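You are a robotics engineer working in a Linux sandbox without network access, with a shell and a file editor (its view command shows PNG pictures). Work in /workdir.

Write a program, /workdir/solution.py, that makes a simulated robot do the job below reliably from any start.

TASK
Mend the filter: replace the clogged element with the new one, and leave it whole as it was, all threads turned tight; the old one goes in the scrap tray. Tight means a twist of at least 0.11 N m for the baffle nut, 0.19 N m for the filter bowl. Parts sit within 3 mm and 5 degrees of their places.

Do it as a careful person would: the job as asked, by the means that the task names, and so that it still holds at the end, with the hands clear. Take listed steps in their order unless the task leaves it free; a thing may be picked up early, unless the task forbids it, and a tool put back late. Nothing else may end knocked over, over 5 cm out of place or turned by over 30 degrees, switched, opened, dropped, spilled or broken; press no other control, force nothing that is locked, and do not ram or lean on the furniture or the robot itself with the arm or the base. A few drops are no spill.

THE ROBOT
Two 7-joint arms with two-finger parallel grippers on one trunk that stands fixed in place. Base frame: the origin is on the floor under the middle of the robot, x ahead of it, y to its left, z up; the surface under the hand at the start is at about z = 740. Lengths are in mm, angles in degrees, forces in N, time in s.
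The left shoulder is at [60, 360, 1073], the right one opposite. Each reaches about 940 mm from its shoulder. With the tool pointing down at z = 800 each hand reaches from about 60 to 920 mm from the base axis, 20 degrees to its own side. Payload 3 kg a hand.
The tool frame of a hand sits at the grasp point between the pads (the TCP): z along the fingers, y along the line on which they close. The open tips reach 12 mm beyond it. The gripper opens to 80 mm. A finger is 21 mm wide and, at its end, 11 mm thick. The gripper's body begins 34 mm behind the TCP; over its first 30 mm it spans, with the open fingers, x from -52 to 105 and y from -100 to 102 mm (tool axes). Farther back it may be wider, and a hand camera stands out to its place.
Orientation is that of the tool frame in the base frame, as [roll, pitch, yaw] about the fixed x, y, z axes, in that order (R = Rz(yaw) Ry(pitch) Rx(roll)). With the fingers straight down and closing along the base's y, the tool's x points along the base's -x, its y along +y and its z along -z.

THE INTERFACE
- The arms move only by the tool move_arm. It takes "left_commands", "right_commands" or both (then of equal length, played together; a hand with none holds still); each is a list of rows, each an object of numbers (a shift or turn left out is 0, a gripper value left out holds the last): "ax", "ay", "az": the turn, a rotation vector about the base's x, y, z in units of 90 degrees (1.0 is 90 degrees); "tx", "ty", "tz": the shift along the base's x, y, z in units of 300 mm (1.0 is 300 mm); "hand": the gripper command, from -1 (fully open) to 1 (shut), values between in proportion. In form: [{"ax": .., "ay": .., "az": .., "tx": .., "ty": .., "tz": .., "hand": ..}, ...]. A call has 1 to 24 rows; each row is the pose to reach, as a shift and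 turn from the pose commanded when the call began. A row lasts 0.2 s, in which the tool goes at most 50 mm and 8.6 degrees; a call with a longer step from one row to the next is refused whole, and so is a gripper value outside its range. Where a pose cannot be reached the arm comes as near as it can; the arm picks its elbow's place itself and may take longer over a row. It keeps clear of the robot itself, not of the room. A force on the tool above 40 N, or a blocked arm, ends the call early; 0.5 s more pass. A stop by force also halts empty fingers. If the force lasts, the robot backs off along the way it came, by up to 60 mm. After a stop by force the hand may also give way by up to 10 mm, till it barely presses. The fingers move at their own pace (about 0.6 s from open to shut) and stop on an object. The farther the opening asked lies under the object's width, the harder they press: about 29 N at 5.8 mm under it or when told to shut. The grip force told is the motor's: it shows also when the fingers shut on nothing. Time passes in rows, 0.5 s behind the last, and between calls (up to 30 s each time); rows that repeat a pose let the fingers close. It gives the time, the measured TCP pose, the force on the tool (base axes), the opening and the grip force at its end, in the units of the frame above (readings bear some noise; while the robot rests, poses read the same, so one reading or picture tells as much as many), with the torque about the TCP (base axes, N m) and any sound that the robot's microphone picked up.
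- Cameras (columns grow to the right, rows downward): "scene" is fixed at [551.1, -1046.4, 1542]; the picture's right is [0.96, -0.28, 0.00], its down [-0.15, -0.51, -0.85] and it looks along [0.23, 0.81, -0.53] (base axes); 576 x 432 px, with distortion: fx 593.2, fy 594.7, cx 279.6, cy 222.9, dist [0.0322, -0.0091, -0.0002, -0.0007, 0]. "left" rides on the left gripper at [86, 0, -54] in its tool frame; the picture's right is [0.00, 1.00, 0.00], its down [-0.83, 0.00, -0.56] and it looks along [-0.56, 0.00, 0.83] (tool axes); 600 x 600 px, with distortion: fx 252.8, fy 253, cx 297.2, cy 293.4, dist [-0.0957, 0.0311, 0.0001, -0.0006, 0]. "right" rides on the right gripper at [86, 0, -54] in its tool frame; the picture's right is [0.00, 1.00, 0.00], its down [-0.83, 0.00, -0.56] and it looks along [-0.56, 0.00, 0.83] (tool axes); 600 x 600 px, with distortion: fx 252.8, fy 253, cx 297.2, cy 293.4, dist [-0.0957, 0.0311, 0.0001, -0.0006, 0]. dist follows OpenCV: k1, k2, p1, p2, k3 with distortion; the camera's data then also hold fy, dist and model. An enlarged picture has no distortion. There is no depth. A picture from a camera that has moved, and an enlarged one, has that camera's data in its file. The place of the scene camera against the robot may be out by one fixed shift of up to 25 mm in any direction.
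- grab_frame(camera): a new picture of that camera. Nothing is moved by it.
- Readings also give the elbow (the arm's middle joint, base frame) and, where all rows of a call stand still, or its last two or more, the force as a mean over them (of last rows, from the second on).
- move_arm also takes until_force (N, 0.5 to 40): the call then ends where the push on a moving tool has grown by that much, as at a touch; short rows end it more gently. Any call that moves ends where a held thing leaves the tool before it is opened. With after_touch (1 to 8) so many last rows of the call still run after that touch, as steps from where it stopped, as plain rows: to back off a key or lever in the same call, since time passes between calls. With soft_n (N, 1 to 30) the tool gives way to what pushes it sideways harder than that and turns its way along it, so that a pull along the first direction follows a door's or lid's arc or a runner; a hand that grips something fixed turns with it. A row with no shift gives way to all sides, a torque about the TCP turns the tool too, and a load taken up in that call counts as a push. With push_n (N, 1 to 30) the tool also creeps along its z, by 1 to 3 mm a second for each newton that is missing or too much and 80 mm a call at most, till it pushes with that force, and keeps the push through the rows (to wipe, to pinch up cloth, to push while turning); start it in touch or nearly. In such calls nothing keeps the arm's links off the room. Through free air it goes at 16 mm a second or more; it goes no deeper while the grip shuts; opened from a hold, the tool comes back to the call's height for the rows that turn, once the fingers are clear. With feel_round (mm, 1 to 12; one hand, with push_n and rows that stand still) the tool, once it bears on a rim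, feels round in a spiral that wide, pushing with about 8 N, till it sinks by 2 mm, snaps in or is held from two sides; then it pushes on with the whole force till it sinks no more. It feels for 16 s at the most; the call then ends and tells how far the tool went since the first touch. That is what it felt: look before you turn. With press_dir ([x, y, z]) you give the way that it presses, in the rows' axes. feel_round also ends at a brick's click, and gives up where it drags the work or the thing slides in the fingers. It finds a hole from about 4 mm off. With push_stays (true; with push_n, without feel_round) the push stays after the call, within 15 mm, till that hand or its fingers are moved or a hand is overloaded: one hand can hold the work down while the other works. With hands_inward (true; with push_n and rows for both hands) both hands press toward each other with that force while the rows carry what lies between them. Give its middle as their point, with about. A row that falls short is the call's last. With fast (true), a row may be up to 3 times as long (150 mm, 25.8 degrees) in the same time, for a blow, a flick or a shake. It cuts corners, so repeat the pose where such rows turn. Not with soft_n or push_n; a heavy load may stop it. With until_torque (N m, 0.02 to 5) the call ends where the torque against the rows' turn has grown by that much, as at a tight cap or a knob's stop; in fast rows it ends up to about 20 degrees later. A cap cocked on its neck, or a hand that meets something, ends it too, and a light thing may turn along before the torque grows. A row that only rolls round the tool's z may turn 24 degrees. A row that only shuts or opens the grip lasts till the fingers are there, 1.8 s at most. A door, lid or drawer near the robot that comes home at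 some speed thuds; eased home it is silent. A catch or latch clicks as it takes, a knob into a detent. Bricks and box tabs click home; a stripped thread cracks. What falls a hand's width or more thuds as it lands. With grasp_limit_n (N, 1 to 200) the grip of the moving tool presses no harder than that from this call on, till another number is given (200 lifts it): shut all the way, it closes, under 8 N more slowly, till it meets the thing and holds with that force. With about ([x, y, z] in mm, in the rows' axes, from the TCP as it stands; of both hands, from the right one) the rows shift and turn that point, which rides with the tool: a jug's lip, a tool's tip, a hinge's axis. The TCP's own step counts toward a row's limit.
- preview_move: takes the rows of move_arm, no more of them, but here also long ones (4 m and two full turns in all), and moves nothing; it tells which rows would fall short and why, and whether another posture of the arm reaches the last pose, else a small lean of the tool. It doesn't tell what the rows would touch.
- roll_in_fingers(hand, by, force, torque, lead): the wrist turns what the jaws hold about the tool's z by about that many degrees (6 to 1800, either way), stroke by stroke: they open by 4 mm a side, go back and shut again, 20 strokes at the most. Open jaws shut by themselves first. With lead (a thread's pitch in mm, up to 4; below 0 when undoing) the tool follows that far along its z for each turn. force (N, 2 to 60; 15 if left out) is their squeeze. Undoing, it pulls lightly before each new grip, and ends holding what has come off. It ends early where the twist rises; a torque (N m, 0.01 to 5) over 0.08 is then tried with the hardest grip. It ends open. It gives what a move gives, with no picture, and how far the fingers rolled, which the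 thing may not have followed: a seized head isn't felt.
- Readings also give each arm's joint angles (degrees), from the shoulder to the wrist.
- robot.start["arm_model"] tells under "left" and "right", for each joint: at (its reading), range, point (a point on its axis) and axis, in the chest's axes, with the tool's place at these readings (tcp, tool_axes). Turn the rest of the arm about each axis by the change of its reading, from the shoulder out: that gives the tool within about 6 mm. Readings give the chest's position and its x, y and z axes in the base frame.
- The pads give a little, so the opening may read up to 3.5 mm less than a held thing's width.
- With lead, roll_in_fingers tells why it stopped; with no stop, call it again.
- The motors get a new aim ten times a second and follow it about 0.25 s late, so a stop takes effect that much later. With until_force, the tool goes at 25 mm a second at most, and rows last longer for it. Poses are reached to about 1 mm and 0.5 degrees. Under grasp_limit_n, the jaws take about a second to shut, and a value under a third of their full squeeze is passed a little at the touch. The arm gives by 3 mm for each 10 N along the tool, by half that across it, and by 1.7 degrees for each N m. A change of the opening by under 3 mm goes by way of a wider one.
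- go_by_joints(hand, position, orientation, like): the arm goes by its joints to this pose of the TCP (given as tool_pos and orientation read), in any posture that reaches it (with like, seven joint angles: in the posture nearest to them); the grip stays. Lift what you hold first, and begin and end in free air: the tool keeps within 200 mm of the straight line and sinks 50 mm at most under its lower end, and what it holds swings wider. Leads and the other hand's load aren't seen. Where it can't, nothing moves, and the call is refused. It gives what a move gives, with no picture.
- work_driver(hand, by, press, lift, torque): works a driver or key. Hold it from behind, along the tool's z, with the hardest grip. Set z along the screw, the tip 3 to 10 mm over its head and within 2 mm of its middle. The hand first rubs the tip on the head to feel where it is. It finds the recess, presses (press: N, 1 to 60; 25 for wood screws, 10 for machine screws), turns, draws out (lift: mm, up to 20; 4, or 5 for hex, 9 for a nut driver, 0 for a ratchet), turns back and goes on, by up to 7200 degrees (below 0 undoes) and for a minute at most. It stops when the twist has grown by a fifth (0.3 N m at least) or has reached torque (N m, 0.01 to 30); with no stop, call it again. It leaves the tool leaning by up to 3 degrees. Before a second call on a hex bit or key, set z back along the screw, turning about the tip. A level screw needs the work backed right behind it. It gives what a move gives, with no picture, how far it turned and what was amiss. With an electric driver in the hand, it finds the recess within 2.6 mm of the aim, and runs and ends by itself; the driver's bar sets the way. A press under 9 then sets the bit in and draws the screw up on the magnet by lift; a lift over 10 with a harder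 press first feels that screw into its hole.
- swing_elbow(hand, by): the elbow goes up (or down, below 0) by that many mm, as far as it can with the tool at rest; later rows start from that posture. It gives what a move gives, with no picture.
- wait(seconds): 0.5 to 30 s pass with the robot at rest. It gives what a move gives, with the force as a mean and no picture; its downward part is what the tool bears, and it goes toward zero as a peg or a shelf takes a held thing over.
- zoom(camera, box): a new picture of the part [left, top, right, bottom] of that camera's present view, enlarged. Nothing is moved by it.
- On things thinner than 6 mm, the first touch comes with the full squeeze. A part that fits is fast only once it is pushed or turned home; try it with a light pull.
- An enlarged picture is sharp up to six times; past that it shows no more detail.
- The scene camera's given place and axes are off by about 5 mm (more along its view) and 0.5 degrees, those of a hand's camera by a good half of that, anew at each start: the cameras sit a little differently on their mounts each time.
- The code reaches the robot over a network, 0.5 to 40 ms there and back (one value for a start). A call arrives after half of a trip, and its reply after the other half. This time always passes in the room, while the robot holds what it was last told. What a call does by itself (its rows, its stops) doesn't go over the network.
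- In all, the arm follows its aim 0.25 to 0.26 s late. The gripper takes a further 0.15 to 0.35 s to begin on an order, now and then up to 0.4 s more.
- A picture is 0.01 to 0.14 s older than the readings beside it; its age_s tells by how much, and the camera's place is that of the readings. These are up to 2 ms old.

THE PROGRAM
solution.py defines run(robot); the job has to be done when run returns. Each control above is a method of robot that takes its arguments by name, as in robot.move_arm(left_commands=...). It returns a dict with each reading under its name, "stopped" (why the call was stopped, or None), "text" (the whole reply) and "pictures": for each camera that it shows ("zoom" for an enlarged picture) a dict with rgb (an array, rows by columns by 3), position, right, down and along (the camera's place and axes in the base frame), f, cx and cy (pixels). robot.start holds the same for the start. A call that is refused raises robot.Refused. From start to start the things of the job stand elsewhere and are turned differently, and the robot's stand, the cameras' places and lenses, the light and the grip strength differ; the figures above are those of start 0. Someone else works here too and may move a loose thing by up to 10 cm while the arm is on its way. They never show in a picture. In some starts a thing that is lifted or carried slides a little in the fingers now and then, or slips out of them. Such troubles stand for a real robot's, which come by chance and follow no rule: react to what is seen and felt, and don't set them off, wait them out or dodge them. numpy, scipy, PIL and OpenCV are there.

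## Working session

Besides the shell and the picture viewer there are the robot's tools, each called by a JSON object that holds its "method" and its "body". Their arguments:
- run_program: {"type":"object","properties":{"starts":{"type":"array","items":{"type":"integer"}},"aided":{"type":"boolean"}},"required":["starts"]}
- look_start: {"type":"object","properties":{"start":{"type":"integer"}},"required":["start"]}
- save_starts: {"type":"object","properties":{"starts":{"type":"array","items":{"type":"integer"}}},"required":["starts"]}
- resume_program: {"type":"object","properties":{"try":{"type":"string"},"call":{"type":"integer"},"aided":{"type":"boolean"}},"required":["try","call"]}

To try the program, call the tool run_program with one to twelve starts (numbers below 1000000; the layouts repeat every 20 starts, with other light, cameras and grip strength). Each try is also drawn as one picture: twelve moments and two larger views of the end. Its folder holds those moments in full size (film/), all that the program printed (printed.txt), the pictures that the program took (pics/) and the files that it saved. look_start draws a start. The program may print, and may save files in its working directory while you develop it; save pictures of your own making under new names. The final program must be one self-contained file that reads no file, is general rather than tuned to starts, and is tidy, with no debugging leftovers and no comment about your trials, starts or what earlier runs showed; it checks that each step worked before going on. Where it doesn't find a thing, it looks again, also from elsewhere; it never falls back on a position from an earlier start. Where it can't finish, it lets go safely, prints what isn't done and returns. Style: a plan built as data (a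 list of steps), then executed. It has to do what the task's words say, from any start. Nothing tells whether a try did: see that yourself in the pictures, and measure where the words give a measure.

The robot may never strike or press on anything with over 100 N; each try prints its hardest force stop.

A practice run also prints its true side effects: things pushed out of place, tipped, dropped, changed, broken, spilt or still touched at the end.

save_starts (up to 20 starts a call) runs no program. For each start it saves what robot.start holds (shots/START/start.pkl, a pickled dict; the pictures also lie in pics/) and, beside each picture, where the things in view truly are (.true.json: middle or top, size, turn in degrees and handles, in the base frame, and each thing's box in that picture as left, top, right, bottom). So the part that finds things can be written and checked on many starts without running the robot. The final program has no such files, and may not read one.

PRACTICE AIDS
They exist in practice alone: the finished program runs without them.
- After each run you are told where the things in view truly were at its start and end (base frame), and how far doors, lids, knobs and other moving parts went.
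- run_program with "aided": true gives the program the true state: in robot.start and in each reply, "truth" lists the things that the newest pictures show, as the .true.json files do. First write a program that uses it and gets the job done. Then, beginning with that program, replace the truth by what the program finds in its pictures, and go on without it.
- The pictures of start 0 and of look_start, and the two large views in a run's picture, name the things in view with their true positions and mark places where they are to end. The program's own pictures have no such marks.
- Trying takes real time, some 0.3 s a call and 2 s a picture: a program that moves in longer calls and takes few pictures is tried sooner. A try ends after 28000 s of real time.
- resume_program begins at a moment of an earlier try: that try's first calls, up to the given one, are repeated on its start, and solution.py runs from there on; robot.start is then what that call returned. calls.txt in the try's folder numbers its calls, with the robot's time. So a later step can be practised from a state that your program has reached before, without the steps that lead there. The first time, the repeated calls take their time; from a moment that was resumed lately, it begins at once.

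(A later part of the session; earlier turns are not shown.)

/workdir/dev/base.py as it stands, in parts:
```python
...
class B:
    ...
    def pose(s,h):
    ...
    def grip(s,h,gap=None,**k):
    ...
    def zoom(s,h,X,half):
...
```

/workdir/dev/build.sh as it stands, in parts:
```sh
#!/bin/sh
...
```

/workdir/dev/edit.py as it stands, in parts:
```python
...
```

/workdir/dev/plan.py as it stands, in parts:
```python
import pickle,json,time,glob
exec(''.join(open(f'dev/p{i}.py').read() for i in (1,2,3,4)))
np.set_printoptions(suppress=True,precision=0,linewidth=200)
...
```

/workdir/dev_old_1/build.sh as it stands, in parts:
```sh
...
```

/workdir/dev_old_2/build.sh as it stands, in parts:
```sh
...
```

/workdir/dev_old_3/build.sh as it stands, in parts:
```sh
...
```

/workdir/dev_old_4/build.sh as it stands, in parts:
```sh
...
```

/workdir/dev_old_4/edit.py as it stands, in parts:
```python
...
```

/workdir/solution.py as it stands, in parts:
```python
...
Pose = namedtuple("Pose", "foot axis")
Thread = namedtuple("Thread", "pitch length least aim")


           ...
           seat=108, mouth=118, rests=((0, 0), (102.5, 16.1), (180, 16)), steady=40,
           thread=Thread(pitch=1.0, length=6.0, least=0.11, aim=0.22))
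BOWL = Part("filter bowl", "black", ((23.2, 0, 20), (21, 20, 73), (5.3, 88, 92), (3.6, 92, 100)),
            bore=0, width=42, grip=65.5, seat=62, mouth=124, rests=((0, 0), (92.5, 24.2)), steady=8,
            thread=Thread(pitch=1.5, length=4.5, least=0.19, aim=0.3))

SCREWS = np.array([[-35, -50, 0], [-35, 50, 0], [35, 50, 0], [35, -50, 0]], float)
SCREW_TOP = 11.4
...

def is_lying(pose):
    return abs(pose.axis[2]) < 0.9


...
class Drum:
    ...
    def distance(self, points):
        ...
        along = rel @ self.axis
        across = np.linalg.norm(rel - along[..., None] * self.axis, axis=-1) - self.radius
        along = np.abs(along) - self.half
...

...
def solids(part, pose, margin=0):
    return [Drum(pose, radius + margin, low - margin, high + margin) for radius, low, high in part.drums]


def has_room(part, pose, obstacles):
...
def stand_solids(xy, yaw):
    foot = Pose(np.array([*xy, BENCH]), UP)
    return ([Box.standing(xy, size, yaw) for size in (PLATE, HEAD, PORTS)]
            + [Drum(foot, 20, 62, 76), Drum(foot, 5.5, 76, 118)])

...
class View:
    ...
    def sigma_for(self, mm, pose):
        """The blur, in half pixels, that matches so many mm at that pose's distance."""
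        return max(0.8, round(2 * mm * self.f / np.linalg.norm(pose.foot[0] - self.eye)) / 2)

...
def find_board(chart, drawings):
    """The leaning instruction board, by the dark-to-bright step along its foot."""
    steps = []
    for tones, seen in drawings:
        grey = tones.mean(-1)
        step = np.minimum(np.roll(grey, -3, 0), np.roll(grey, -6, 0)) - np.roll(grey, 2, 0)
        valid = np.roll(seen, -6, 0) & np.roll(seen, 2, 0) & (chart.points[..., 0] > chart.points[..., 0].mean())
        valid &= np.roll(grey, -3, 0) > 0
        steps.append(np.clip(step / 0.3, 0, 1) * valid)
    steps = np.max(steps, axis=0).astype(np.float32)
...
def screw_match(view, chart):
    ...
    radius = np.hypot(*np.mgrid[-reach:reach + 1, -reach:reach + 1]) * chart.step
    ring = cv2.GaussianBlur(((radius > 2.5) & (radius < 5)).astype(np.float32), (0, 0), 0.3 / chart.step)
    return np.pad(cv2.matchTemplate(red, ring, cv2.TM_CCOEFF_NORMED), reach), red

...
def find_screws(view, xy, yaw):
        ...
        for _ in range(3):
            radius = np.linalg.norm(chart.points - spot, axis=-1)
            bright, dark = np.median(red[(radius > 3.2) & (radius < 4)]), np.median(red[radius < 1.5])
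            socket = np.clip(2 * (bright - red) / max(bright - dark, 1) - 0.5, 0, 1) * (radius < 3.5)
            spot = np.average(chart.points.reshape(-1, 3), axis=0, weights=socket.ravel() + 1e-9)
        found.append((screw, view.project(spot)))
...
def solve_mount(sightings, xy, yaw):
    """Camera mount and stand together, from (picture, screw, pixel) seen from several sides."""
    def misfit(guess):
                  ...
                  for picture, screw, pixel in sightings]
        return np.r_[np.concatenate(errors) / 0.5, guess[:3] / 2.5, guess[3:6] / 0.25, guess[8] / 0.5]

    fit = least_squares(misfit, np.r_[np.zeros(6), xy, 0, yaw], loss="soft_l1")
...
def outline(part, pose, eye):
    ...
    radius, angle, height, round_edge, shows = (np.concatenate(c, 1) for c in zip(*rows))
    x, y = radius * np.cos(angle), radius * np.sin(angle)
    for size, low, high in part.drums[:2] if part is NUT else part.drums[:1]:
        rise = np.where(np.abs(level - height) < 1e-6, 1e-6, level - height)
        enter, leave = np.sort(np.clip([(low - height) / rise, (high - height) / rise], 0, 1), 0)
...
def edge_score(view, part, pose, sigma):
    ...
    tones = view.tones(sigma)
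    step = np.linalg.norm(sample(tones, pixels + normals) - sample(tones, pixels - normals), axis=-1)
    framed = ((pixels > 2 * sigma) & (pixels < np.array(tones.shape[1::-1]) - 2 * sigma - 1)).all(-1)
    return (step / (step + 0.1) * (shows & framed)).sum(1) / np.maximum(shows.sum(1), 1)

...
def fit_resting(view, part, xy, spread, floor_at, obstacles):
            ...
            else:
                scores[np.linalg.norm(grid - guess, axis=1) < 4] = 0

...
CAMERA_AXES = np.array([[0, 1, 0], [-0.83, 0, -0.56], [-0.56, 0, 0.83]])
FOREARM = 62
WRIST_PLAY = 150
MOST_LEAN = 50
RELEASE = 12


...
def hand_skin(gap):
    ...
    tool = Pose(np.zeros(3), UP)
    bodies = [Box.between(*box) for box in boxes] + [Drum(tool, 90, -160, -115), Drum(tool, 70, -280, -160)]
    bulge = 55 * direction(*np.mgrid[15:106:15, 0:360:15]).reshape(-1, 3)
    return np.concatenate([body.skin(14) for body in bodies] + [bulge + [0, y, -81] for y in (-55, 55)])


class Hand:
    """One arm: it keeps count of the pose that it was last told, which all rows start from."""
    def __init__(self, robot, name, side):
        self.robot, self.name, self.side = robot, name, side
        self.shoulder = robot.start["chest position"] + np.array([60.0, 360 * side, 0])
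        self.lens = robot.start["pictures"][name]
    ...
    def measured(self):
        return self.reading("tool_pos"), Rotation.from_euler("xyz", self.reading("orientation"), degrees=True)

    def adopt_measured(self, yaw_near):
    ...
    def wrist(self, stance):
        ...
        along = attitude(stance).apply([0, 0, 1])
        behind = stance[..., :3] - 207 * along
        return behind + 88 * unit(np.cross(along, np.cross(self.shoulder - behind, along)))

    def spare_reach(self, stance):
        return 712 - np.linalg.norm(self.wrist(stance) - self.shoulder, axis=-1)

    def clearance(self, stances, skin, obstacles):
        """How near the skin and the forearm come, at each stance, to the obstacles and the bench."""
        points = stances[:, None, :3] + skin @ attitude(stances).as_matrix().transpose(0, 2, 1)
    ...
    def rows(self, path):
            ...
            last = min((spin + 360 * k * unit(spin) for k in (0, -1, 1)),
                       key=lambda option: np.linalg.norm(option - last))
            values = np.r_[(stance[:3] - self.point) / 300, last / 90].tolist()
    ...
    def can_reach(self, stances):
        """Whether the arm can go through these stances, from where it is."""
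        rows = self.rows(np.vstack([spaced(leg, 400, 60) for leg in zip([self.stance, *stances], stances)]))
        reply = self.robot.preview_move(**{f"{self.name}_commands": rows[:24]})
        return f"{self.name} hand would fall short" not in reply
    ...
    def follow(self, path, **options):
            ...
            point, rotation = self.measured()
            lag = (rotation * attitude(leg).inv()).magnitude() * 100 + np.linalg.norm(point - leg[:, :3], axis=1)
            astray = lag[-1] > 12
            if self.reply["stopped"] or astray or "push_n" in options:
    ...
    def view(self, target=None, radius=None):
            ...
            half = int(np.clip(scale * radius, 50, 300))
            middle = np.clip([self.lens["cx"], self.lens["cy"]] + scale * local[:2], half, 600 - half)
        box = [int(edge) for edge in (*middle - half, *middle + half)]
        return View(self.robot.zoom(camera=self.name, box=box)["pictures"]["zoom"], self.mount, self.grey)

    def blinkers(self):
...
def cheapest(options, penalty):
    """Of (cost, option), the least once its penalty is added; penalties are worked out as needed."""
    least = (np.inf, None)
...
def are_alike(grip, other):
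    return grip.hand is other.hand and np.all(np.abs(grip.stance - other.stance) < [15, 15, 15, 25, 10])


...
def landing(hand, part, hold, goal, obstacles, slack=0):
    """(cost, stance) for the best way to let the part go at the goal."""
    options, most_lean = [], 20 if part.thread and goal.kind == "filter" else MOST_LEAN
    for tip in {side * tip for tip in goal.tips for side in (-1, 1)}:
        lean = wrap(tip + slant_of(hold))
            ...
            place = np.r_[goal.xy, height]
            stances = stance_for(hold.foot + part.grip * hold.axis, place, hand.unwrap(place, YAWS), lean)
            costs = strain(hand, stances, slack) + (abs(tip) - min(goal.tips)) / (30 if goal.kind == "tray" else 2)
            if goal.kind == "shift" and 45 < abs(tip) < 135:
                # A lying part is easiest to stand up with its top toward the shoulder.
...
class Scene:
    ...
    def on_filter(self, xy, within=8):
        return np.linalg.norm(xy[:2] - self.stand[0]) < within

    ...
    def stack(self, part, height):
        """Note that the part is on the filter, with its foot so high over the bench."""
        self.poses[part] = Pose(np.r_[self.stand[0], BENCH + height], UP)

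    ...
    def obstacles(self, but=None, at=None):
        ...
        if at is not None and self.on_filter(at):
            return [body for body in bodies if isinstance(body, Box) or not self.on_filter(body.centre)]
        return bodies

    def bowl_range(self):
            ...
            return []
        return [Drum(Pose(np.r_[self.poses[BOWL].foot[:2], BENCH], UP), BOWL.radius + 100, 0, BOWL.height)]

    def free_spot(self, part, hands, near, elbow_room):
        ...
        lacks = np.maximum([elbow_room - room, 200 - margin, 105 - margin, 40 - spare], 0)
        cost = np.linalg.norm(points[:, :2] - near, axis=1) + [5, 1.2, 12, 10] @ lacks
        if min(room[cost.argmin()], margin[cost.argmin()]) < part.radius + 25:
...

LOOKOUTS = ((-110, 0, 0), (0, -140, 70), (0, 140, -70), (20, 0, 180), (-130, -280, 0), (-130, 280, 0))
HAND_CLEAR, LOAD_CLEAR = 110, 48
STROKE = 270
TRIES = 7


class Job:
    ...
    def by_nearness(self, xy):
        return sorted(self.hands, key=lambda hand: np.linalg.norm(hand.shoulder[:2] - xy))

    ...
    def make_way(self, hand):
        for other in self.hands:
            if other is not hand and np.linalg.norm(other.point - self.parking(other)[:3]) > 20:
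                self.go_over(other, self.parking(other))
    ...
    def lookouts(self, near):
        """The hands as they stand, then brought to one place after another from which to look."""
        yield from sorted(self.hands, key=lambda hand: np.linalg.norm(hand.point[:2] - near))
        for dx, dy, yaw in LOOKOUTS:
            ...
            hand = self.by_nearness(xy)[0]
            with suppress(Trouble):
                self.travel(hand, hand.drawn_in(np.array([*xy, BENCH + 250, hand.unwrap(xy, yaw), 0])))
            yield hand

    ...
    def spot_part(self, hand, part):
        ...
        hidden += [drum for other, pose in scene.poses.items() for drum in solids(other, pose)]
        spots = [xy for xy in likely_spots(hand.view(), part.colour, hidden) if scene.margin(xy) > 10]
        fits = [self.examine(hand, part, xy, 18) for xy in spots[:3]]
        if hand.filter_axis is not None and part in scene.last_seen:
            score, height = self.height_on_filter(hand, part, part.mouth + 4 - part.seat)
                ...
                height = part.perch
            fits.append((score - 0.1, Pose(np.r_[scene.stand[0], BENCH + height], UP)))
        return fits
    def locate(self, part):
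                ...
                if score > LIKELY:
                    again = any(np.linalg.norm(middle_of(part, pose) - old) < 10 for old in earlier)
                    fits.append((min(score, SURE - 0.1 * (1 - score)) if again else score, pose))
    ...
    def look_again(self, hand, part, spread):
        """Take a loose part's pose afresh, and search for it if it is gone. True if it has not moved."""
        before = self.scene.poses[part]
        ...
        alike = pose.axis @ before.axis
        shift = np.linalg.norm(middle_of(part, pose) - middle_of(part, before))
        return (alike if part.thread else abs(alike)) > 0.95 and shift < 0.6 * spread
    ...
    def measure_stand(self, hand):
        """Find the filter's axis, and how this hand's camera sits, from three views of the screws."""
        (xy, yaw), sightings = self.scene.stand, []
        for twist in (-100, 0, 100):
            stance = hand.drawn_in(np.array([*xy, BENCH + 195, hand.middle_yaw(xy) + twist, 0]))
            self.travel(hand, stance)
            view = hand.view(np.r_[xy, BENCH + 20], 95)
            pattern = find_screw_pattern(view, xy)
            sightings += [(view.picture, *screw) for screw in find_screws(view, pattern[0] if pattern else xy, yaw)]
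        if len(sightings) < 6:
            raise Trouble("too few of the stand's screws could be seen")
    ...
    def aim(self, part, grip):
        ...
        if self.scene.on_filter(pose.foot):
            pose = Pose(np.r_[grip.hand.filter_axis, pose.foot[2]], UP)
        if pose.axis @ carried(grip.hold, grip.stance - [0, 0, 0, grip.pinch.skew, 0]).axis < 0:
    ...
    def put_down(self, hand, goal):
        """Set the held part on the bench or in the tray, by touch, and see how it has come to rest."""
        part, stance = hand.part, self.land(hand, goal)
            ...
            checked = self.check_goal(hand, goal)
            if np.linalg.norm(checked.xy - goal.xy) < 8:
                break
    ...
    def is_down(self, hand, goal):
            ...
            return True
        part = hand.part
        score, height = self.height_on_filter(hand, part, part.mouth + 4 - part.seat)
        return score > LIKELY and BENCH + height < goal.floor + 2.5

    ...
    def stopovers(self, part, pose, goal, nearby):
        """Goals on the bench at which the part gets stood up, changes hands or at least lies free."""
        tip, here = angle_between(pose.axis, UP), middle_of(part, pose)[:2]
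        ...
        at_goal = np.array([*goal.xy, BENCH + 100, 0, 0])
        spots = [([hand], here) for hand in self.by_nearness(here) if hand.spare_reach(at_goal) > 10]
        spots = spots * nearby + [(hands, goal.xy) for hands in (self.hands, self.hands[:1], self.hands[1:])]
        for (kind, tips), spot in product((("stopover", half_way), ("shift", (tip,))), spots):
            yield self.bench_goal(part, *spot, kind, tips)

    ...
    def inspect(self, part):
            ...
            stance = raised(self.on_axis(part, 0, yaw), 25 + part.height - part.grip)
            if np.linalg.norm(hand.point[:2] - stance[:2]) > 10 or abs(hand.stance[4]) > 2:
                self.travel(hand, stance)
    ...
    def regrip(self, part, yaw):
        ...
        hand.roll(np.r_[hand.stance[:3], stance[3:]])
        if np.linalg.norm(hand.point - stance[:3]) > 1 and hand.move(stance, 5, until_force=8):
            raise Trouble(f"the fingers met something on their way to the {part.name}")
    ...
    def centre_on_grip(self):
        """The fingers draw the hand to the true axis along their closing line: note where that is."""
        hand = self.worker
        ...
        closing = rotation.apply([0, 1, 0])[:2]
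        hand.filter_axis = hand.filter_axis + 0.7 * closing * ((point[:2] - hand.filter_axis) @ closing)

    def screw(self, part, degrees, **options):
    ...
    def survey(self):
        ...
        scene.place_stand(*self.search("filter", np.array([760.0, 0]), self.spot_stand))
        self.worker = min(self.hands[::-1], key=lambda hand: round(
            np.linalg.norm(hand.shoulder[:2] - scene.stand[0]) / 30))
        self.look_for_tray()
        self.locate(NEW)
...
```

```bash
cd /workdir; cat > /tmp/ed.py <<'EOF'
exec(open('dev/edit.py').read())
A,B,C,D=(f'dev/p{i}.py' for i in (1,2,3,4))
# ---- p1
sub(A,"""    return [Drum(pose, radius + margin, low - margin, high + margin) for radius, low, high in part.drums]
""","""    return [Drum(pose, radius + margin, low - margin, high + margin)
            for radius, low, high in part.drums]
""")
sub(A,"across = np.linalg.norm(rel - along[..., None] * self.axis, axis=-1) - self.radius","across = distance(rel, along[..., None] * self.axis) - self.radius")
sub(A,"""Thread = namedtuple("Thread", "pitch length least aim")
""","""# aim is the twist to which the thread is tightened, a good margin over the least that is asked.
Thread = namedtuple("Thread", "pitch length aim")
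""")
sub(A,"length=6.0, least=0.11, aim=0.22","length=6.0, aim=0.22")
sub(A,"length=4.5, least=0.19, aim=0.3","length=4.5, aim=0.3")
sub(A,"""SCREWS = np.array(""","""# The four screws of the stand's plate, from the filter's axis.
SCREWS = np.array(""")
sub(A,"""def is_lying(pose):""","""def upright(xy, z=BENCH):
    return Pose(np.r_[xy[:2], z], UP)


def is_lying(pose):""")
sub(A,"foot = Pose(np.array([*xy, BENCH]), UP)\n","foot = upright(xy)\n")
# ---- p2
sub(B,"self.f / np.linalg.norm(pose.foot[0] - self.eye))","self.f / distance(pose.foot[0], self.eye))")
sub(B,"""    steps = []
    for tones, seen in drawings:
        grey = tones.mean(-1)
        step = np""","""    steps, far_half = [], chart.points[..., 0] > chart.points[..., 0].mean()
    for tones, seen in drawings:
        grey = tones.mean(-1)
        step = np""")
sub(B,"""        valid = np.roll(seen, -6, 0) & np.roll(seen, 2, 0) & (chart.points[..., 0] > chart.points[..., 0].mean())
        valid &= np.roll(grey, -3, 0) > 0
""","""        valid = far_half & np.roll(seen, -6, 0) & np.roll(seen, 2, 0) & (np.roll(grey, -3, 0) > 0)
""")
sub(B,"""    ring = cv2.GaussianBlur(((radius > 2.5) & (radius < 5)).astype(np.float32), (0, 0), 0.3 / chart.step)
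""","""    ring = ((radius > 2.5) & (radius < 5)).astype(np.float32)
    ring = cv2.GaussianBlur(ring, (0, 0), 0.3 / chart.step)
""")
sub(B,"""            radius = np.linalg.norm(chart.points - spot, axis=-1)
            bright, dark = np.median(red[(radius > 3.2) & (radius < 4)]), np.median(red[radius < 1.5])
            socket = np.clip(2 * (bright - red) / max(bright - dark, 1) - 0.5, 0, 1) * (radius < 3.5)
""","""            radius = distance(chart.points, spot)
            bright = np.median(red[(radius > 3.2) & (radius < 4)])
            contrast = max(bright - np.median(red[radius < 1.5]), 1)
            socket = np.clip(2 * (bright - red) / contrast - 0.5, 0, 1) * (radius < 3.5)
""")
sub(B,"""        return np.r_[np.concatenate(errors) / 0.5, guess[:3] / 2.5, guess[3:6] / 0.25, guess[8] / 0.5]
""","""        priors = np.r_[guess[:3] / 2.5, guess[3:6] / 0.25, guess[8] / 0.5]
        return np.r_[np.concatenate(errors) / 0.5, priors]
""")
sub(B,'''"""Camera mount and stand together, from (picture, screw, pixel) seen from several sides."""''',
'''"""(mount, stand's middle, its yaw, error in pixels) from many (picture, screw, pixel)."""''')
sub(B,"""    step = np.linalg.norm(sample(tones, pixels + normals) - sample(tones, pixels - normals), axis=-1)
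    framed = ((pixels > 2 * sigma) & (pixels < np.array(tones.shape[1::-1]) - 2 * sigma - 1)).all(-1)
""","""    step = distance(sample(tones, pixels + normals), sample(tones, pixels - normals))
    last = np.array(tones.shape[1::-1]) - 1
    framed = ((pixels > 2 * sigma) & (pixels < last - 2 * sigma)).all(-1)
""")
sub(B,"scores[np.linalg.norm(grid - guess, axis=1) < 4]","scores[distance(grid, guess) < 4]")
sub(B,"""    x, y = radius * np.cos(angle), radius * np.sin(angle)
    for size""","""    x, y = radius * np.cos(angle), radius * np.sin(angle)
    # A point is out of sight if the line from it to the eye runs through a solid drum.
    for size""")
# ---- p3
sub(C,"""FOREARM = 62
WRIST_PLAY = 150
MOST_LEAN = 50
RELEASE = 12
""","""SHOULDER = np.array([60.0, 360.0, 0.0])  # the left one, from the chest
WRIST_BEHIND, WRIST_ASIDE, WRIST_REACH = 207, 88, 712
FOREARM = 62  # its radius
WRIST_PLAY = 150  # how far the wrist is turned either way from the middle of its range
MOST_LEAN = 50
RELEASE = 12  # by how much the fingers open to let go
""")
sub(C,"""    bodies = [Box.between(*box) for box in boxes] + [Drum(tool, 90, -160, -115), Drum(tool, 70, -280, -160)]
    bulge = 55 * direction(*np.mgrid[15:106:15, 0:360:15]).reshape(-1, 3)
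    return np.concatenate([body.skin(14) for body in bodies] + [bulge + [0, y, -81] for y in (-55, 55)])
""","""    bodies = [Box.between(*box) for box in boxes]
    bodies += [Drum(tool, 90, -160, -115), Drum(tool, 70, -280, -160)]
    dome = 55 * direction(*np.mgrid[15:106:15, 0:360:15]).reshape(-1, 3)
    bulges = [dome + [0, y, -81] for y in (-55, 55)]
    return np.concatenate([body.skin(14) for body in bodies] + bulges)
""")
sub(C,"""robot.start["chest position"] + np.array([60.0, 360 * side, 0])""","""robot.start["chest position"] + SHOULDER * [1, side, 1]""")
sub(C,"""        return self.reading("tool_pos"), Rotation.from_euler("xyz", self.reading("orientation"), degrees=True)
""","""        rotation = Rotation.from_euler("xyz", self.reading("orientation"), degrees=True)
        return self.reading("tool_pos"), rotation
""")
sub(C,"""        behind = stance[..., :3] - 207 * along
        return behind + 88 * unit(""","""        behind = stance[..., :3] - WRIST_BEHIND * along
        return behind + WRIST_ASIDE * unit(""")
sub(C,"return 712 - np.linalg.norm(self.wrist(stance) - self.shoulder, axis=-1)","return WRIST_REACH - distance(self.wrist(stance), self.shoulder)")
sub(C,'"""How near the skin and the forearm come, at each stance, to the obstacles and the bench."""','"""At each stance: how near the skin and the forearm come to the obstacles and the bench."""')
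sub(C,"key=lambda option: np.linalg.norm(option - last))","key=lambda option: distance(option, last))")
sub(C,"""        rows = self.rows(np.vstack([spaced(leg, 400, 60) for leg in zip([self.stance, *stances], stances)]))
""","""        legs = zip([self.stance, *stances], stances)
        rows = self.rows(np.vstack([spaced(leg, 400, 60) for leg in legs]))
""")
sub(C,"""            lag = (rotation * attitude(leg).inv()).magnitude() * 100 + np.linalg.norm(point - leg[:, :3], axis=1)
""","""            lag = (rotation * attitude(leg).inv()).magnitude() * 100 + distance(point, leg[:, :3])
""")
sub(C,"""            middle = np.clip([self.lens["cx"], self.lens["cy"]] + scale * local[:2], half, 600 - half)
""","""            pixel = [self.lens["cx"], self.lens["cy"]] + scale * local[:2]
            middle = np.clip(pixel, half, 600 - half)
""")
sub(C,"""        return View(self.robot.zoom(camera=self.name, box=box)["pictures"]["zoom"], self.mount, self.grey)
""","""        picture = self.robot.zoom(camera=self.name, box=box)["pictures"]["zoom"]
        return View(picture, self.mount, self.grey)
""")
# ---- p4
sub(D,'"""Of (cost, option), the least once its penalty is added; penalties are worked out as needed."""','"""Of (cost, option), the least once its penalty, which is slow to work out, is added."""')
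sub(D,"""    return grip.hand is other.hand and np.all(np.abs(grip.stance - other.stance) < [15, 15, 15, 25, 10])
""","""    apart = np.abs(grip.stance - other.stance)
    return grip.hand is other.hand and np.all(apart < [15, 15, 15, 25, 10])
""")
sub(D,"""    options, most_lean = [], 20 if part.thread and goal.kind == "filter" else MOST_LEAN
""","""    most_lean = 20 if part.thread and goal.kind == "filter" else MOST_LEAN
    tip_cost = 1 / 30 if goal.kind == "tray" else 1 / 2
    options, gripped = [], hold.foot + part.grip * hold.axis
""")
sub(D,"""            stances = stance_for(hold.foot + part.grip * hold.axis, place, hand.unwrap(place, YAWS), lean)
            costs = strain(hand, stances, slack) + (abs(tip) - min(goal.tips)) / (30 if goal.kind == "tray" else 2)
""","""            stances = stance_for(gripped, place, hand.unwrap(place, YAWS), lean)
            costs = strain(hand, stances, slack) + tip_cost * (abs(tip) - min(goal.tips))
""")
sub(D,"return np.linalg.norm(xy[:2] - self.stand[0]) < within","return distance(xy[:2], self.stand[0]) < within")
sub(D,"self.poses[part] = Pose(np.r_[self.stand[0], BENCH + height], UP)","self.poses[part] = upright(self.stand[0], BENCH + height)")
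sub(D,"""            return [body for body in bodies if isinstance(body, Box) or not self.on_filter(body.centre)]
""","""            return [body for body in bodies
                    if isinstance(body, Box) or not self.on_filter(body.centre)]
""")
sub(D,"[Drum(Pose(np.r_[self.poses[BOWL].foot[:2], BENCH], UP), BOWL.radius + 100, 0, BOWL.height)]","[Drum(upright(self.poses[BOWL].foot), BOWL.radius + 100, 0, BOWL.height)]")
sub(D,"cost = np.linalg.norm(points[:, :2] - near, axis=1) + ","cost = distance(points[:, :2], near) + ")
sub(D,"""LOOKOUTS = ((-110, 0, 0), (0, -140, 70), (0, 140, -70), (20, 0, 180), (-130, -280, 0), (-130, 280, 0))
HAND_CLEAR, LOAD_CLEAR = 110, 48
STROKE = 270
TRIES = 7
""","""# Where a search looks from: (x, y) from the place searched, and the hand's yaw.
LOOKOUTS = ((-110, 0, 0), (0, -140, 70), (0, 140, -70), (20, 0, 180),
            (-130, -280, 0), (-130, 280, 0))
HAND_CLEAR, LOAD_CLEAR = 110, 48  # how high over the bench an empty hand and a load travel
STROKE = 270  # how far a thread is turned with one grip
TRIES = 7  # at each step of the plan
""")
sub(D,"np.linalg.norm(hand.shoulder[:2] - xy))","distance(hand.shoulder[:2], xy))")
sub(D,"np.linalg.norm(other.point - self.parking(other)[:3]) > 20","distance(other.point, self.parking(other)[:3]) > 20")
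sub(D,"np.linalg.norm(hand.point[:2] - near))","distance(hand.point[:2], near))")
sub(D,"""            with suppress(Trouble):
                self.travel(hand, hand.drawn_in(np.array([*xy, BENCH + 250, hand.unwrap(xy, yaw), 0])))
""","""            with suppress(Trouble):
                self.travel(hand, hand.drawn_in([*xy, BENCH + 250, hand.unwrap(xy, yaw), 0]))
""")
sub(D,"""        spots = [xy for xy in likely_spots(hand.view(), part.colour, hidden) if scene.margin(xy) > 10]
""","""        spots = [xy for xy in likely_spots(hand.view(), part.colour, hidden)
                 if scene.margin(xy) > 10]
""")
sub(D,"Pose(np.r_[scene.stand[0], BENCH + height], UP)","upright(scene.stand[0], BENCH + height)")
sub(D,"np.linalg.norm(middle_of(part, pose) - old) < 10","distance(middle_of(part, pose), old) < 10")
sub(D,'''"""Take a loose part's pose afresh, and search for it if it is gone. True if it has not moved."""''','''"""Take a loose part's pose afresh, searching if it is gone. True if it has not moved."""''')
sub(D,"np.linalg.norm(middle_of(part, pose) - middle_of(part, before))","distance(middle_of(part, pose), middle_of(part, before))")
sub(D,'''"""Find the filter's axis, and how this hand's camera sits, from three views of the screws."""''','''"""Find the filter's axis, and how the hand's camera sits, by three views of the screws."""''')
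sub(D,"""            stance = hand.drawn_in(np.array([*xy, BENCH + 195, hand.middle_yaw(xy) + twist, 0]))
            self.travel(hand, stance)
""","""            self.travel(hand, hand.drawn_in([*xy, BENCH + 195, hand.middle_yaw(xy) + twist, 0]))
""")
sub(D,"""            sightings += [(view.picture, *screw) for screw in find_screws(view, pattern[0] if pattern else xy, yaw)]
""","""            screws = find_screws(view, pattern[0] if pattern else xy, yaw)
            sightings += [(view.picture, *screw) for screw in screws]
""")
sub(D,"Pose(np.r_[grip.hand.filter_axis, pose.foot[2]], UP)","upright(grip.hand.filter_axis, pose.foot[2])")
sub(D,'"""Set the held part on the bench or in the tray, by touch, and see how it has come to rest."""','"""Set the held part on the bench or in the tray, by touch, and see how it rests."""')
sub(D,"np.linalg.norm(checked.xy - goal.xy) < 8","distance(checked.xy, goal.xy) < 8")
sub(D,"""        part = hand.part
        resting = stance_for(hand.hold.foot, np.r_[hand.filter_axis, goal.floor], *self.land(hand, goal)[3:])
""","""        part, (yaw, lean) = hand.part, self.land(hand, goal)[3:]
        resting = stance_for(hand.hold.foot, np.r_[hand.filter_axis, goal.floor], yaw, lean)
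""")
sub(D,'"""Goals on the bench at which the part gets stood up, changes hands or at least lies free."""','"""Goals on the bench at which the part is stood up, changes hands or at least lies free."""' .replace("or at least lies free","or just lies free"))
sub(D,"""        spots = [([hand], here) for hand in self.by_nearness(here) if hand.spare_reach(at_goal) > 10]
        spots = spots * nearby + [(hands, goal.xy) for hands in (self.hands, self.hands[:1], self.hands[1:])]
""","""        spots = [([hand], here) for hand in self.by_nearness(here)
                 if nearby and hand.spare_reach(at_goal) > 10]
        spots += [(hands, goal.xy) for hands in (self.hands, self.hands[:1], self.hands[1:])]
""")
sub(D,"np.linalg.norm(hand.point[:2] - stance[:2]) > 10","distance(hand.point[:2], stance[:2]) > 10")
sub(D,"np.linalg.norm(hand.point - stance[:3]) > 1 ","distance(hand.point, stance[:3]) > 1 ")
sub(D,'''"""The fingers draw the hand to the true axis along their closing line: note where that is."""''','''"""The fingers draw the hand to the true axis along their closing line: note how far."""''')
sub(D,"""        hand.filter_axis = hand.filter_axis + 0.7 * closing * ((point[:2] - hand.filter_axis) @ closing)
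""","""        drawn = (point[:2] - hand.filter_axis) @ closing
        hand.filter_axis = hand.filter_axis + 0.7 * drawn * closing
""")
sub(D,"""        self.worker = min(self.hands[::-1], key=lambda hand: round(
            np.linalg.norm(hand.shoulder[:2] - scene.stand[0]) / 30))
""","""        self.worker = min(reversed(self.hands),
                          key=lambda hand: round(distance(hand.shoulder[:2], scene.stand[0]) / 30))
""")
EOF
python3 /tmp/ed.py; awk 'length>100 {print FILENAME":"FNR": "$0}' dev/p[1-4].py; grep -n "\.least" dev/*.py | head; dev/build.sh final; python3 dev/lint.py; python3 -m pyflakes solution.py 2>&1 | head
```

```text
1649 solution.py
undefined set()
unused ['run', '_']
odd attrs {'_replace'}
python3.13: No module named pyflakes
```

```bash
cd /workdir; cat > dev/x5.py <<'EOF'
# practice only: let the clogged element fall over the tray, once
_cg = Job.check_goal; _D = dict(done=False)
def _c(j, h, g):
    if g.kind == 'tray' and not _D['done']:
        _D['done'] = True
        h.send([{'hand': 1 - 40 / 40}]); h.send([{'hand': 1}]); L('FORCED DROP', h.point); h.check_load()
    return _cg(j, h, g)
Job.check_goal = _c
EOF
dev/build.sh dev dev/x5.py
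```

```text
1727 solution.py
```

{"method": "run_program", "body": {"starts": [254,255,256,257,258,259], "aided": true}}

```text
start 254: the program ran to its end; ended at 555 s after 326 calls; force stops 0; side effects: none; picture: runs/025_start254/film.png
truly, at the start (base frame, mm): new element middle [804.0, -278.0, 756.0], turned 44.0 degrees; baffle nut middle [765.0, -100.0, 856.0], turned -90.0 degrees; filter bowl middle [765.0, -100.0, 852.0], turned -90.0 degrees; clogged element middle [765.0, -100.0, 832.0], turned -90.0 degrees; scrap tray top [805.0, 120.0, 744.0], turned -90.0 degrees
truly, at the end (base frame, mm): new element middle [765.0, -100.0, 832.0], turned -27.0 degrees; baffle nut middle [765.0, -100.0, 856.0], turned -44.0 degrees; filter bowl middle [765.0, -100.0, 852.0], turned 141.0 degrees; clogged element middle [805.0, 119.0, 760.0], turned -27.0 degrees; scrap tray top [805.0, 120.0, 744.0], turned -90.0 degrees
put the clogged element in the scrap tray: the clogged element slipped out of the fingers
The filter is mended.

start 255: the program ran to its end; ended at 549 s after 328 calls; force stops 0; side effects: none; picture: runs/025_start255/film.png
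truly, at the start (base frame, mm): new element middle [847.0, -242.0, 756.0], turned 175.0 degrees; baffle nut middle [765.0, -50.0, 856.0], turned -90.0 degrees; filter bowl middle [765.0, -50.0, 852.0], turned -90.0 degrees; clogged element middle [765.0, -50.0, 832.0], turned -90.0 degrees; scrap tray top [805.0, 170.0, 744.0], turned -90.0 degrees; scrap tray middle [805.0, 170.0, 757.0], turned -90.0 degrees
truly, at the end (base frame, mm): new element middle [765.0, -50.0, 832.0], turned 125.0 degrees; baffle nut middle [765.0, -50.0, 856.0], turned 34.0 degrees; filter bowl middle [765.0, -50.0, 852.0], turned 137.0 degrees; clogged element middle [805.0, 170.0, 760.0], turned -58.0 degrees; scrap tray top [805.0, 170.0, 744.0], turned -90.0 degrees
put the clogged element in the scrap tray: the clogged element slipped out of the fingers
The filter is mended.

start 256: the program ran to its end; ended at 539 s after 332 calls; force stops 0; side effects: none; picture: runs/025_start256/film.png
truly, at the start (base frame, mm): new element middle [666.0, -261.0, 756.0], turned -17.0 degrees; baffle nut middle [765.0, -100.0, 856.0], turned -90.0 degrees; filter bowl middle [765.0, -100.0, 852.0], turned -90.0 degrees; clogged element middle [765.0, -100.0, 832.0], turned -90.0 degrees; scrap tray top [805.0, 120.0, 744.0], turned -90.0 degrees; scrap tray middle [805.0, 120.0, 757.0], turned -90.0 degrees
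truly, at the end (base frame, mm): new element middle [765.0, -101.0, 832.0], turned 23.0 degrees; baffle nut middle [765.0, -100.0, 856.0], turned 121.0 degrees; filter bowl middle [765.0, -100.0, 852.0], turned 49.0 degrees; clogged element middle [805.0, 120.0, 760.0], turned -68.0 degrees; scrap tray top [805.0, 120.0, 744.0], turned -90.0 degrees
put the clogged element in the scrap tray: the clogged element slipped out of the fingers
The filter is mended.

start 257: the program ran to its end; ended at 549 s after 327 calls; force stops 0; side effects: af old was dropped, not set down; picture: runs/025_start257/film.png
truly, at the start (base frame, mm): new element middle [758.0, -33.0, 756.0], turned 99.0 degrees; baffle nut middle [765.0, 50.0, 856.0], turned -90.0 degrees; filter bowl middle [765.0, 50.0, 852.0], turned -90.0 degrees; clogged element middle [765.0, 50.0, 832.0], turned -90.0 degrees; scrap tray top [805.0, 270.0, 744.0], turned -90.0 degrees
truly, at the end (base frame, mm): new element middle [765.0, 51.0, 832.0], turned 91.0 degrees; baffle nut middle [765.0, 50.0, 856.0], turned -5.0 degrees; filter bowl middle [765.0, 50.0, 852.0], turned 137.0 degrees; clogged element middle [804.0, 270.0, 760.0], turned -19.0 degrees; scrap tray top [805.0, 270.0, 744.0], turned -90.0 degrees; scrap tray middle [805.0, 270.0, 757.0], turned -90.0 degrees
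put the clogged element in the scrap tray: the clogged element slipped out of the fingers
The filter is mended.

start 258: the program ran to its end; ended at 529 s after 316 calls; force stops 0; side effects: none; picture: runs/025_start258/film.png
truly, at the start (base frame, mm): new element middle [709.0, 2.0, 756.0], turned 62.0 degrees; baffle nut middle [765.0, -100.0, 856.0], turned -90.0 degrees; filter bowl middle [765.0, -100.0, 852.0], turned -90.0 degrees; clogged element middle [765.0, -100.0, 832.0], turned -90.0 degrees; scrap tray top [805.0, 120.0, 744.0], turned -90.0 degrees
truly, at the end (base frame, mm): new element middle [764.0, -100.0, 832.0], turned 43.0 degrees; baffle nut middle [765.0, -100.0, 856.0], turned 32.0 degrees; filter bowl middle [765.0, -100.0, 852.0], turned 141.0 degrees; clogged element middle [805.0, 120.0, 760.0], turned -16.0 degrees; scrap tray top [805.0, 120.0, 744.0], turned -90.0 degrees
put the clogged element in the scrap tray: the clogged element slipped out of the fingers
The filter is mended.

start 259: the program ran to its end; ended at 553 s after 320 calls; force stops 0; side effects: af old was dropped, not set down; picture: runs/025_start259/film.png
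truly, at the start (base frame, mm): new element middle [668.0, -285.0, 756.0], turned -174.0 degrees; baffle nut middle [765.0, -50.0, 856.0], turned -90.0 degrees; filter bowl middle [765.0, -50.0, 852.0], turned -90.0 degrees; clogged element middle [765.0, -50.0, 832.0], turned -90.0 degrees; scrap tray top [805.0, 170.0, 744.0], turned -90.0 degrees
truly, at the end (base frame, mm): new element middle [766.0, -50.0, 832.0], turned -155.0 degrees; baffle nut middle [765.0, -50.0, 856.0], turned 125.0 degrees; filter bowl middle [765.0, -50.0, 852.0], turned 138.0 degrees; clogged element middle [805.0, 170.0, 760.0], turned -60.0 degrees; scrap tray top [805.0, 170.0, 744.0], turned -90.0 degrees
put the clogged element in the scrap tray: the clogged element slipped out of the fingers
The filter is mended.
```

```bash
cd /workdir; for s in 254 255 257 259; do echo == $s; awk '/FORCED DROP/{p=1} /STEP put the new/{p=0} p' runs/025_start$s/log.txt | sed 's/ cpu [0-9.]*$//; s/array//g; s/  */ /g' | grep -v "^ *[0-9.]* \. [0-9]* [lr] [0-9]* \[" | cut -c1-230; grep -B3 "FORCED DROP" runs/025_start$s/log.txt | sed 's/  */ /g' | cut -c1-300 | head -3; done
```

```text
== 254
 236.0 FORCED DROP [804.5 116.5 877.9]
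 236.0 SAY put the clogged element in the scrap tray: the clogged element slipped out of the fingers
 237.2 . 127 l 1 H0.00 [802.4, 116.4, 877.1] [180.0, 15.9, -180.0] F [-0.6, -0.1, 0.2] T -0.01 gap 40.1 
 239.3 . 129 r 1 H-0.23 [521.1, -398.9, 1020.4] [180.0, 0.1, 179.8] F [0.0, -0.5, 0.1] T -0.04 gap 49.1 
 239.3 examine clogged element pic 132 0.72 at [803.4 116.1 760. ] tip 0 err [ 0.4 -0.9 0. ] truetilt 0
 239.3 height_on_filter clogged element pic 133 -0.00 rise -4.00 (([803., 117., 760.]), 0)
 239.3 can_reach True [803. 116.2 768. -20. -8. ] [804.9 118.9 768. 0. -8. ]
 239.3 choose_grip left [803. 116.2 768. -20. -8. ] slant -8 (20.5, 0, 43) -> tray [805.3 118.9]
 251.2 . 136 l 1 H-0.07 [801.7, 116.6, 863.0] [180.0, 8.0, 160.0] F [0.1, 0.5, -0.1] T 0.01 gap 43.1 
 251.2 examine clogged element pic 137 0.70 at [803.3 115.8 760. ] tip 0 err [ 0.3 -1.2 0. ] truetilt 0
 253.8 examine clogged element pic 139 0.65 at [802.8 115.8 760. ] tip 0 err [-0.2 -1.2 0. ] truetilt 0
 258.8 . 142 l 6 {'until_force': 6} [802.5, 115.9, 767.4] [180.0, 8.0, 160.0] F [-0.1, -0.5, 0.7] T 0.01 gap 43.1 
 260.0 . 143 l 1 H1.00 [802.5, 116.0, 767.0] [180.0, 8.0, 160.0] F [0.5, -0.8, 0.6] T 0.04 gap 21.9 
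 262.3 check_goal tray [805.3 118.8]
 266.4 . 147 l 9 {'until_force': 4} [805.3, 118.8, 776.9] [-180.0, 8.0, 179.9] F [-0.8, -0.8, 0.6] T 0.01 gap 21.9 
 268.6 . 148 l 12 {'until_force': 4} [805.5, 118.0, 767.1] [-180.0, 8.0, 179.8] F [0.0, -0.2, 1.0] T 0.0 gap 21.9 stopped in row 9 (left hand): the force on the tool changed by as much as was asked; the commanded pose now lies on 
 269.8 . 149 l 1 H0.15 [804.6, 118.9, 767.1] [-180.0, 8.0, 179.8] F [0.6, -0.9, 0.0] T 0.0 gap 33.9 
 271.8 examine clogged element pic 151 0.70 at [804.6 117.7 760. ] tip 0 err [-0.4 -1.3 0. ] truetilt 0
 233.7 . 124 l 13 [802.4, 116.4, 876.6] [180.0, 15.9, -180.0] F [0.1, 0.6, -1.1] T -0.01 gap 21.7 
 234.7 . 125 l 1 H0.00 [802.4, 116.4, 877.1] [180.0, 15.9, -180.0] F [0.8, -0.1, -1.0] T 0.01 gap 39.6 
 236.0 . 126 l 1 H1.00 [802.4, 116.4, 877.1] [180.0, 15.9, -180.0] F [-0.2, -0.1, -0.1] T 0.03 gap 0.0 
== 255
 241.2 FORCED DROP [808.4 171.2 878. ]
 241.2 SAY put the clogged element in the scrap tray: the clogged element slipped out of the fingers
 242.3 . 134 l 1 H0.00 [808.0, 170.8, 876.9] [179.6, 8.0, 179.9] F [1.3, -0.7, 0.1] T 0.0 gap 40.0 
 244.7 . 136 r 1 H-0.23 [521.9, -398.7, 1019.2] [179.9, 0.3, -180.0] F [0.4, 0.3, -0.1] T -0.07 gap 49.4 
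 244.7 examine clogged element pic 139 0.70 at [809.5 171.6 760. ] tip 0 err [0.5 0.6 0. ] truetilt 0
 244.7 height_on_filter clogged element pic 140 -0.00 rise -4.00 (([809., 171., 760.]), 0)
 244.7 can_reach True [809.5 171.6 768. 0. 0. ] [805.3 170.3 768. -0. 0. ]
 244.7 choose_grip left [809.5 171.6 768. 0. 0. ] slant -0 (20.5, 0, 43) -> tray [805.3 170.3]
 256.9 . 143 l 1 H-0.07 [808.7, 172.7, 864.6] [179.7, -0.4, 179.9] F [-1.8, 0.1, -0.4] T 0.02 gap 43.0 
 256.9 examine clogged element pic 144 0.69 at [809.4 171.9 760. ] tip 0 err [0.4 0.9 0. ] truetilt 0
 259.4 examine clogged element pic 146 0.68 at [809.3 171.8 760. ] tip 0 err [0.3 0.8 0. ] truetilt 0
 266.2 . 151 l 6 {'until_force': 6} [809.2, 171.1, 768.2] [-179.7, 0.1, 179.9] F [-0.4, 0.8, 1.0] T 0.0 gap 43.0 
 267.8 . 152 l 1 H1.00 [809.3, 170.6, 768.0] [179.9, 0.1, 179.9] F [0.7, 0.4, 0.3] T -0.01 gap 22.1 
 270.0 check_goal tray [804.9 170.4]
 274.0 . 156 l 9 {'until_force': 4} [805.4, 169.6, 777.5] [179.9, -0.3, 179.9] F [0.4, 1.2, -0.6] T 0.01 gap 22.1 
 276.2 . 157 l 12 {'until_force': 4} [806.5, 169.7, 767.9] [179.9, -0.3, 179.9] F [-0.5, -0.1, 1.0] T -0.03 gap 22.1 stopped in row 8 (left hand): the force on the tool changed by as much as was asked; the commanded pose now lies 
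 277.4 . 158 l 1 H0.15 [805.3, 169.8, 767.9] [179.9, -0.3, 179.9] F [-0.2, 0.1, 0.2] T -0.03 gap 34.3 
 279.2 examine clogged element pic 160 0.69 at [804.9 170.6 760. ] tip 0 err [-0.1 0.6 0. ] truetilt 0
 238.7 . 131 l 13 [807.9, 170.6, 877.1] [179.7, 8.0, 179.8] F [-0.7, 0.3, 0.9] T 0.0 gap 22.3 
 239.8 . 132 l 1 H0.00 [808.0, 170.8, 877.2] [179.6, 8.0, 179.9] F [-0.8, 0.2, 0.0] T 0.0 gap 40.1 
 241.2 . 133 l 1 H1.00 [808.1, 170.8, 876.9] [179.6, 8.0, 179.9] F [-0.7, -0.2, -0.8] T -0.01 gap 0.0 
== 257
 226.2 FORCED DROP [805.1 270.1 886. ]
 226.2 SAY put the clogged element in the scrap tray: the clogged element slipped out of the fingers
 227.3 . 125 l 1 H0.00 [804.2, 269.5, 884.8] [179.9, 0.1, -179.9] F [-0.4, 0.5, 0.3] T 0.02 gap 39.9 
 228.4 examine clogged element pic 129 0.72 at [803.6 271. 760. ] tip 0 err [-0.4 1. 0. ] truetilt 0
 228.4 height_on_filter clogged element pic 130 0.00 rise -4.00 (([804., 270., 760.]), 0)
 228.4 can_reach True [803.6 271. 768. 0. 0. ] [804.3 270.5 768. 0. 0. ]
 228.4 choose_grip left [803.6 271. 768. 0. 0. ] slant -0 (20.5, 0, 43) -> tray [804.3 270.5]
 241.5 . 133 l 1 H-0.07 [803.1, 269.3, 862.5] [179.9, 0.1, -179.9] F [0.2, 0.8, -0.6] T 0.0 gap 43.0 
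 241.5 examine clogged element pic 134 0.70 at [803.7 271.1 760. ] tip 0 err [-0.3 1.1 0. ] truetilt 0
 244.0 examine clogged element pic 136 0.67 at [803.5 271.1 760. ] tip 0 err [-0.5 1.1 0. ] truetilt 0
 250.8 . 141 l 6 {'until_force': 6} [803.2, 271.5, 768.7] [179.9, 0.1, -179.9] F [0.1, -0.5, -0.7] T -0.01 gap 43.0 
 252.6 . 142 l 1 H1.00 [803.4, 272.0, 768.7] [179.9, 0.1, -179.9] F [-0.4, -0.1, 0.2] T 0.02 gap 21.5 
 255.4 check_goal tray [804.7 270.6]
 259.5 . 146 l 9 {'until_force': 4} [804.2, 271.1, 779.7] [179.9, 0.1, -179.9] F [0.5, -1.2, -1.1] T 0.02 gap 21.5 
 261.6 . 147 l 12 {'until_force': 4} [804.9, 270.6, 768.7] [179.9, 0.0, -179.9] F [0.6, 0.2, 0.4] T -0.02 gap 21.5 stopped in row 8 (left hand): the force on the tool changed by as much as was asked; the commanded pose now lies on
 262.7 . 148 l 1 H0.16 [803.9, 270.0, 768.6] [179.9, 0.0, -179.9] F [-0.3, 0.2, 0.7] T -0.01 gap 33.5 
 264.5 examine clogged element pic 150 0.70 at [803. 271. 760.] tip 0 err [-1. 1. 0.] truetilt 0
 223.9 . 122 l 12 [804.4, 269.5, 884.5] [179.8, 0.4, -180.0] F [-0.8, -0.6, 0.1] T 0.04 gap 21.4 
 225.0 . 123 l 1 H0.00 [804.2, 269.5, 884.8] [179.9, 0.1, -179.9] F [0.0, -0.3, 0.2] T -0.02 gap 39.9 
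 226.2 . 124 l 1 H1.00 [804.2, 269.5, 884.8] [179.9, 0.1, -179.9] F [-0.3, -1.0, 1.1] T 0.01 gap 0.0 
== 259
 228.6 FORCED DROP [800.3 168.7 878. ]
 228.6 SAY put the clogged element in the scrap tray: the clogged element slipped out of the fingers
 229.9 . 125 l 1 H0.00 [798.8, 167.3, 877.5] [-179.9, 8.1, 179.9] F [-0.1, -0.1, 0.1] T -0.05 gap 40.1 
 232.2 . 127 r 1 H-0.23 [521.6, -398.3, 1019.9] [179.8, 0.0, -179.8] F [-0.2, 0.4, 0.6] T -0.02 gap 49.0 
 232.2 examine clogged element pic 130 0.72 at [799. 167.2 760. ] tip 0 err [-1. 0.2 0. ] truetilt 0
 232.2 height_on_filter clogged element pic 131 0.00 rise -4.00 (([800., 167., 760.]), 0)
 232.2 can_reach True [799. 167.2 768. 0. 0. ] [804. 169.5 768. -0. 0. ]
 232.2 choose_grip left [799. 167.2 768. 0. 0. ] slant -0 (20.5, 0, 43) -> tray [804. 169.5]
 244.7 . 134 l 1 H-0.07 [799.1, 166.1, 864.4] [180.0, 0.1, 180.0] F [0.9, 0.8, 0.2] T -0.02 gap 42.7 
 244.7 examine clogged element pic 135 0.70 at [798.8 167.2 760. ] tip 0 err [-1.2 0.2 0. ] truetilt 0
 247.3 examine clogged element pic 137 0.67 at [798.8 167.1 760. ] tip 0 err [-1.2 0.1 0. ] truetilt 0
 252.1 . 140 l 6 {'until_force': 6} [798.9, 167.7, 767.3] [180.0, 0.1, 180.0] F [0.2, -0.5, -0.4] T 0.0 gap 42.7 
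 253.2 . 141 l 1 H1.00 [798.9, 167.7, 767.3] [180.0, 0.1, 180.0] F [-0.2, 0.2, 0.3] T -0.01 gap 22.2 
 255.6 check_goal tray [803.4 169.7]
 259.6 . 145 l 9 {'until_force': 4} [803.8, 170.3, 777.1] [180.0, 0.1, 180.0] F [-0.7, 0.4, -0.3] T 0.02 gap 22.2 
 261.6 . 146 l 12 {'until_force': 4} [803.8, 169.9, 767.2] [180.0, 0.1, 180.0] F [-0.4, -0.4, 1.3] T -0.02 gap 22.2 stopped in row 8 (left hand): the force on the tool changed by as much as was asked; the commanded pose now lies o
 262.8 . 147 l 1 H0.14 [803.8, 170.0, 767.1] [180.0, 0.1, 180.0] F [-0.5, -0.2, -0.4] T -0.03 gap 34.2 
 264.5 examine clogged element pic 149 0.69 at [802.6 170.2 760. ] tip 0 err [-2.4 0.2 0. ] truetilt 0
 226.6 . 122 l 13 [798.8, 167.2, 877.3] [-179.9, 8.1, 179.9] F [0.3, -0.1, 0.3] T -0.01 gap 22.1 
 227.5 . 123 l 1 H0.00 [798.8, 167.3, 877.5] [-179.9, 8.1, 179.9] F [-1.1, -0.7, -1.0] T 0.05 gap 40.3 
 228.6 . 124 l 1 H1.00 [798.8, 167.3, 877.4] [-179.9, 8.1, 179.9] F [-0.6, 0.2, -0.2] T 0.02 gap 0.1 
```

```bash
cd /workdir; cat dev/slips.py; grep -H "FORCED DROP" runs/02[0-4]_*/log.txt | sed 's/runs.//; s/.log.txt: */ /; s/  */ /g'; python3 dev/slips.py 2>&1 | tail -30
```

```text
import re,glob,sys,numpy as np
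np.set_printoptions(suppress=True,precision=0)
V=lambda s:np.array([float(x) for x in s.replace(',',' ').split()])
for pat in sys.argv[1:]:
  for f in sorted(glob.glob(f'runs/{pat}/log.txt')):
    L=open(f).read().split('\n')
    for i,l in enumerate(L):
        m=re.search(r'SAY (.*): the (\w+ \w+) slipped',l)
        if not m or 'FORCED' in L[i-1]: continue
        mv=[x for x in L[:i] if '   . ' in x]; P=lambda x:V(re.search(r'\[([-\d., ]+)\] \[',x)[1])
        shut=[x for x in mv if 'H1.00' in x][-1]
        end=None
        for x in L[i:]:
            k=re.search(r'examine %s pic \d+ \S+ at \[(.*?)\] tip \d+ err \[(.*?)\] truetilt (\d+)'%m[2],x)
            if k: end=(V(k[1])-V(k[2]),k[3]); break
        print(f[5:-8],m[2][:8],'|',m[1][:12],'from',P(mv[-2]),'at',P(mv[-1]),'t since shut %.1f'%(float(l.split()[0])-float(shut.split()[0])),(re.search(r'row \d+',mv[-1]) or ['-'])[0],'end',end)
024_start242 75.8 FORCED DROP filter bowl [755.2 -26.4 956.2]
024_start243 78.2 FORCED DROP filter bowl [ 769.9 -276.9 871.3]
024_start243 190.6 FORCED DROP baffle nut [ 766.6 -180.4 888.4]
024_start244 441.5 FORCED DROP filter bowl [713.6 126.2 879.8]
024_start245 174.6 FORCED DROP baffle nut [ 703.4 -188. 839.9]
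024_start246 172.8 FORCED DROP baffle nut [ 803.7 -264.8 878. ]
024_start247 172.8 FORCED DROP baffle nut [ 775. -271.2 868.4]
024_start248 270.0 FORCED DROP new element [764.9 1. 907.4]
024_start249 303.7 FORCED DROP baffle nut [679.9 -29.6 818.7]
024_start249 330.7 FORCED DROP baffle nut [677.3 -27. 819.4]
024_start251 433.3 FORCED DROP filter bowl [771.7 -88.1 946.7]
024_start251 463.3 FORCED DROP filter bowl [ 770. -224. 812.6]
024_start252 346.6 FORCED DROP baffle nut [718.4 -10.6 873.4]
024_start253 75.0 FORCED DROP filter bowl [ 769.3 -220. 893.8]
024_start253 300.1 FORCED DROP clogged element [801.9 72. 878.6]
```

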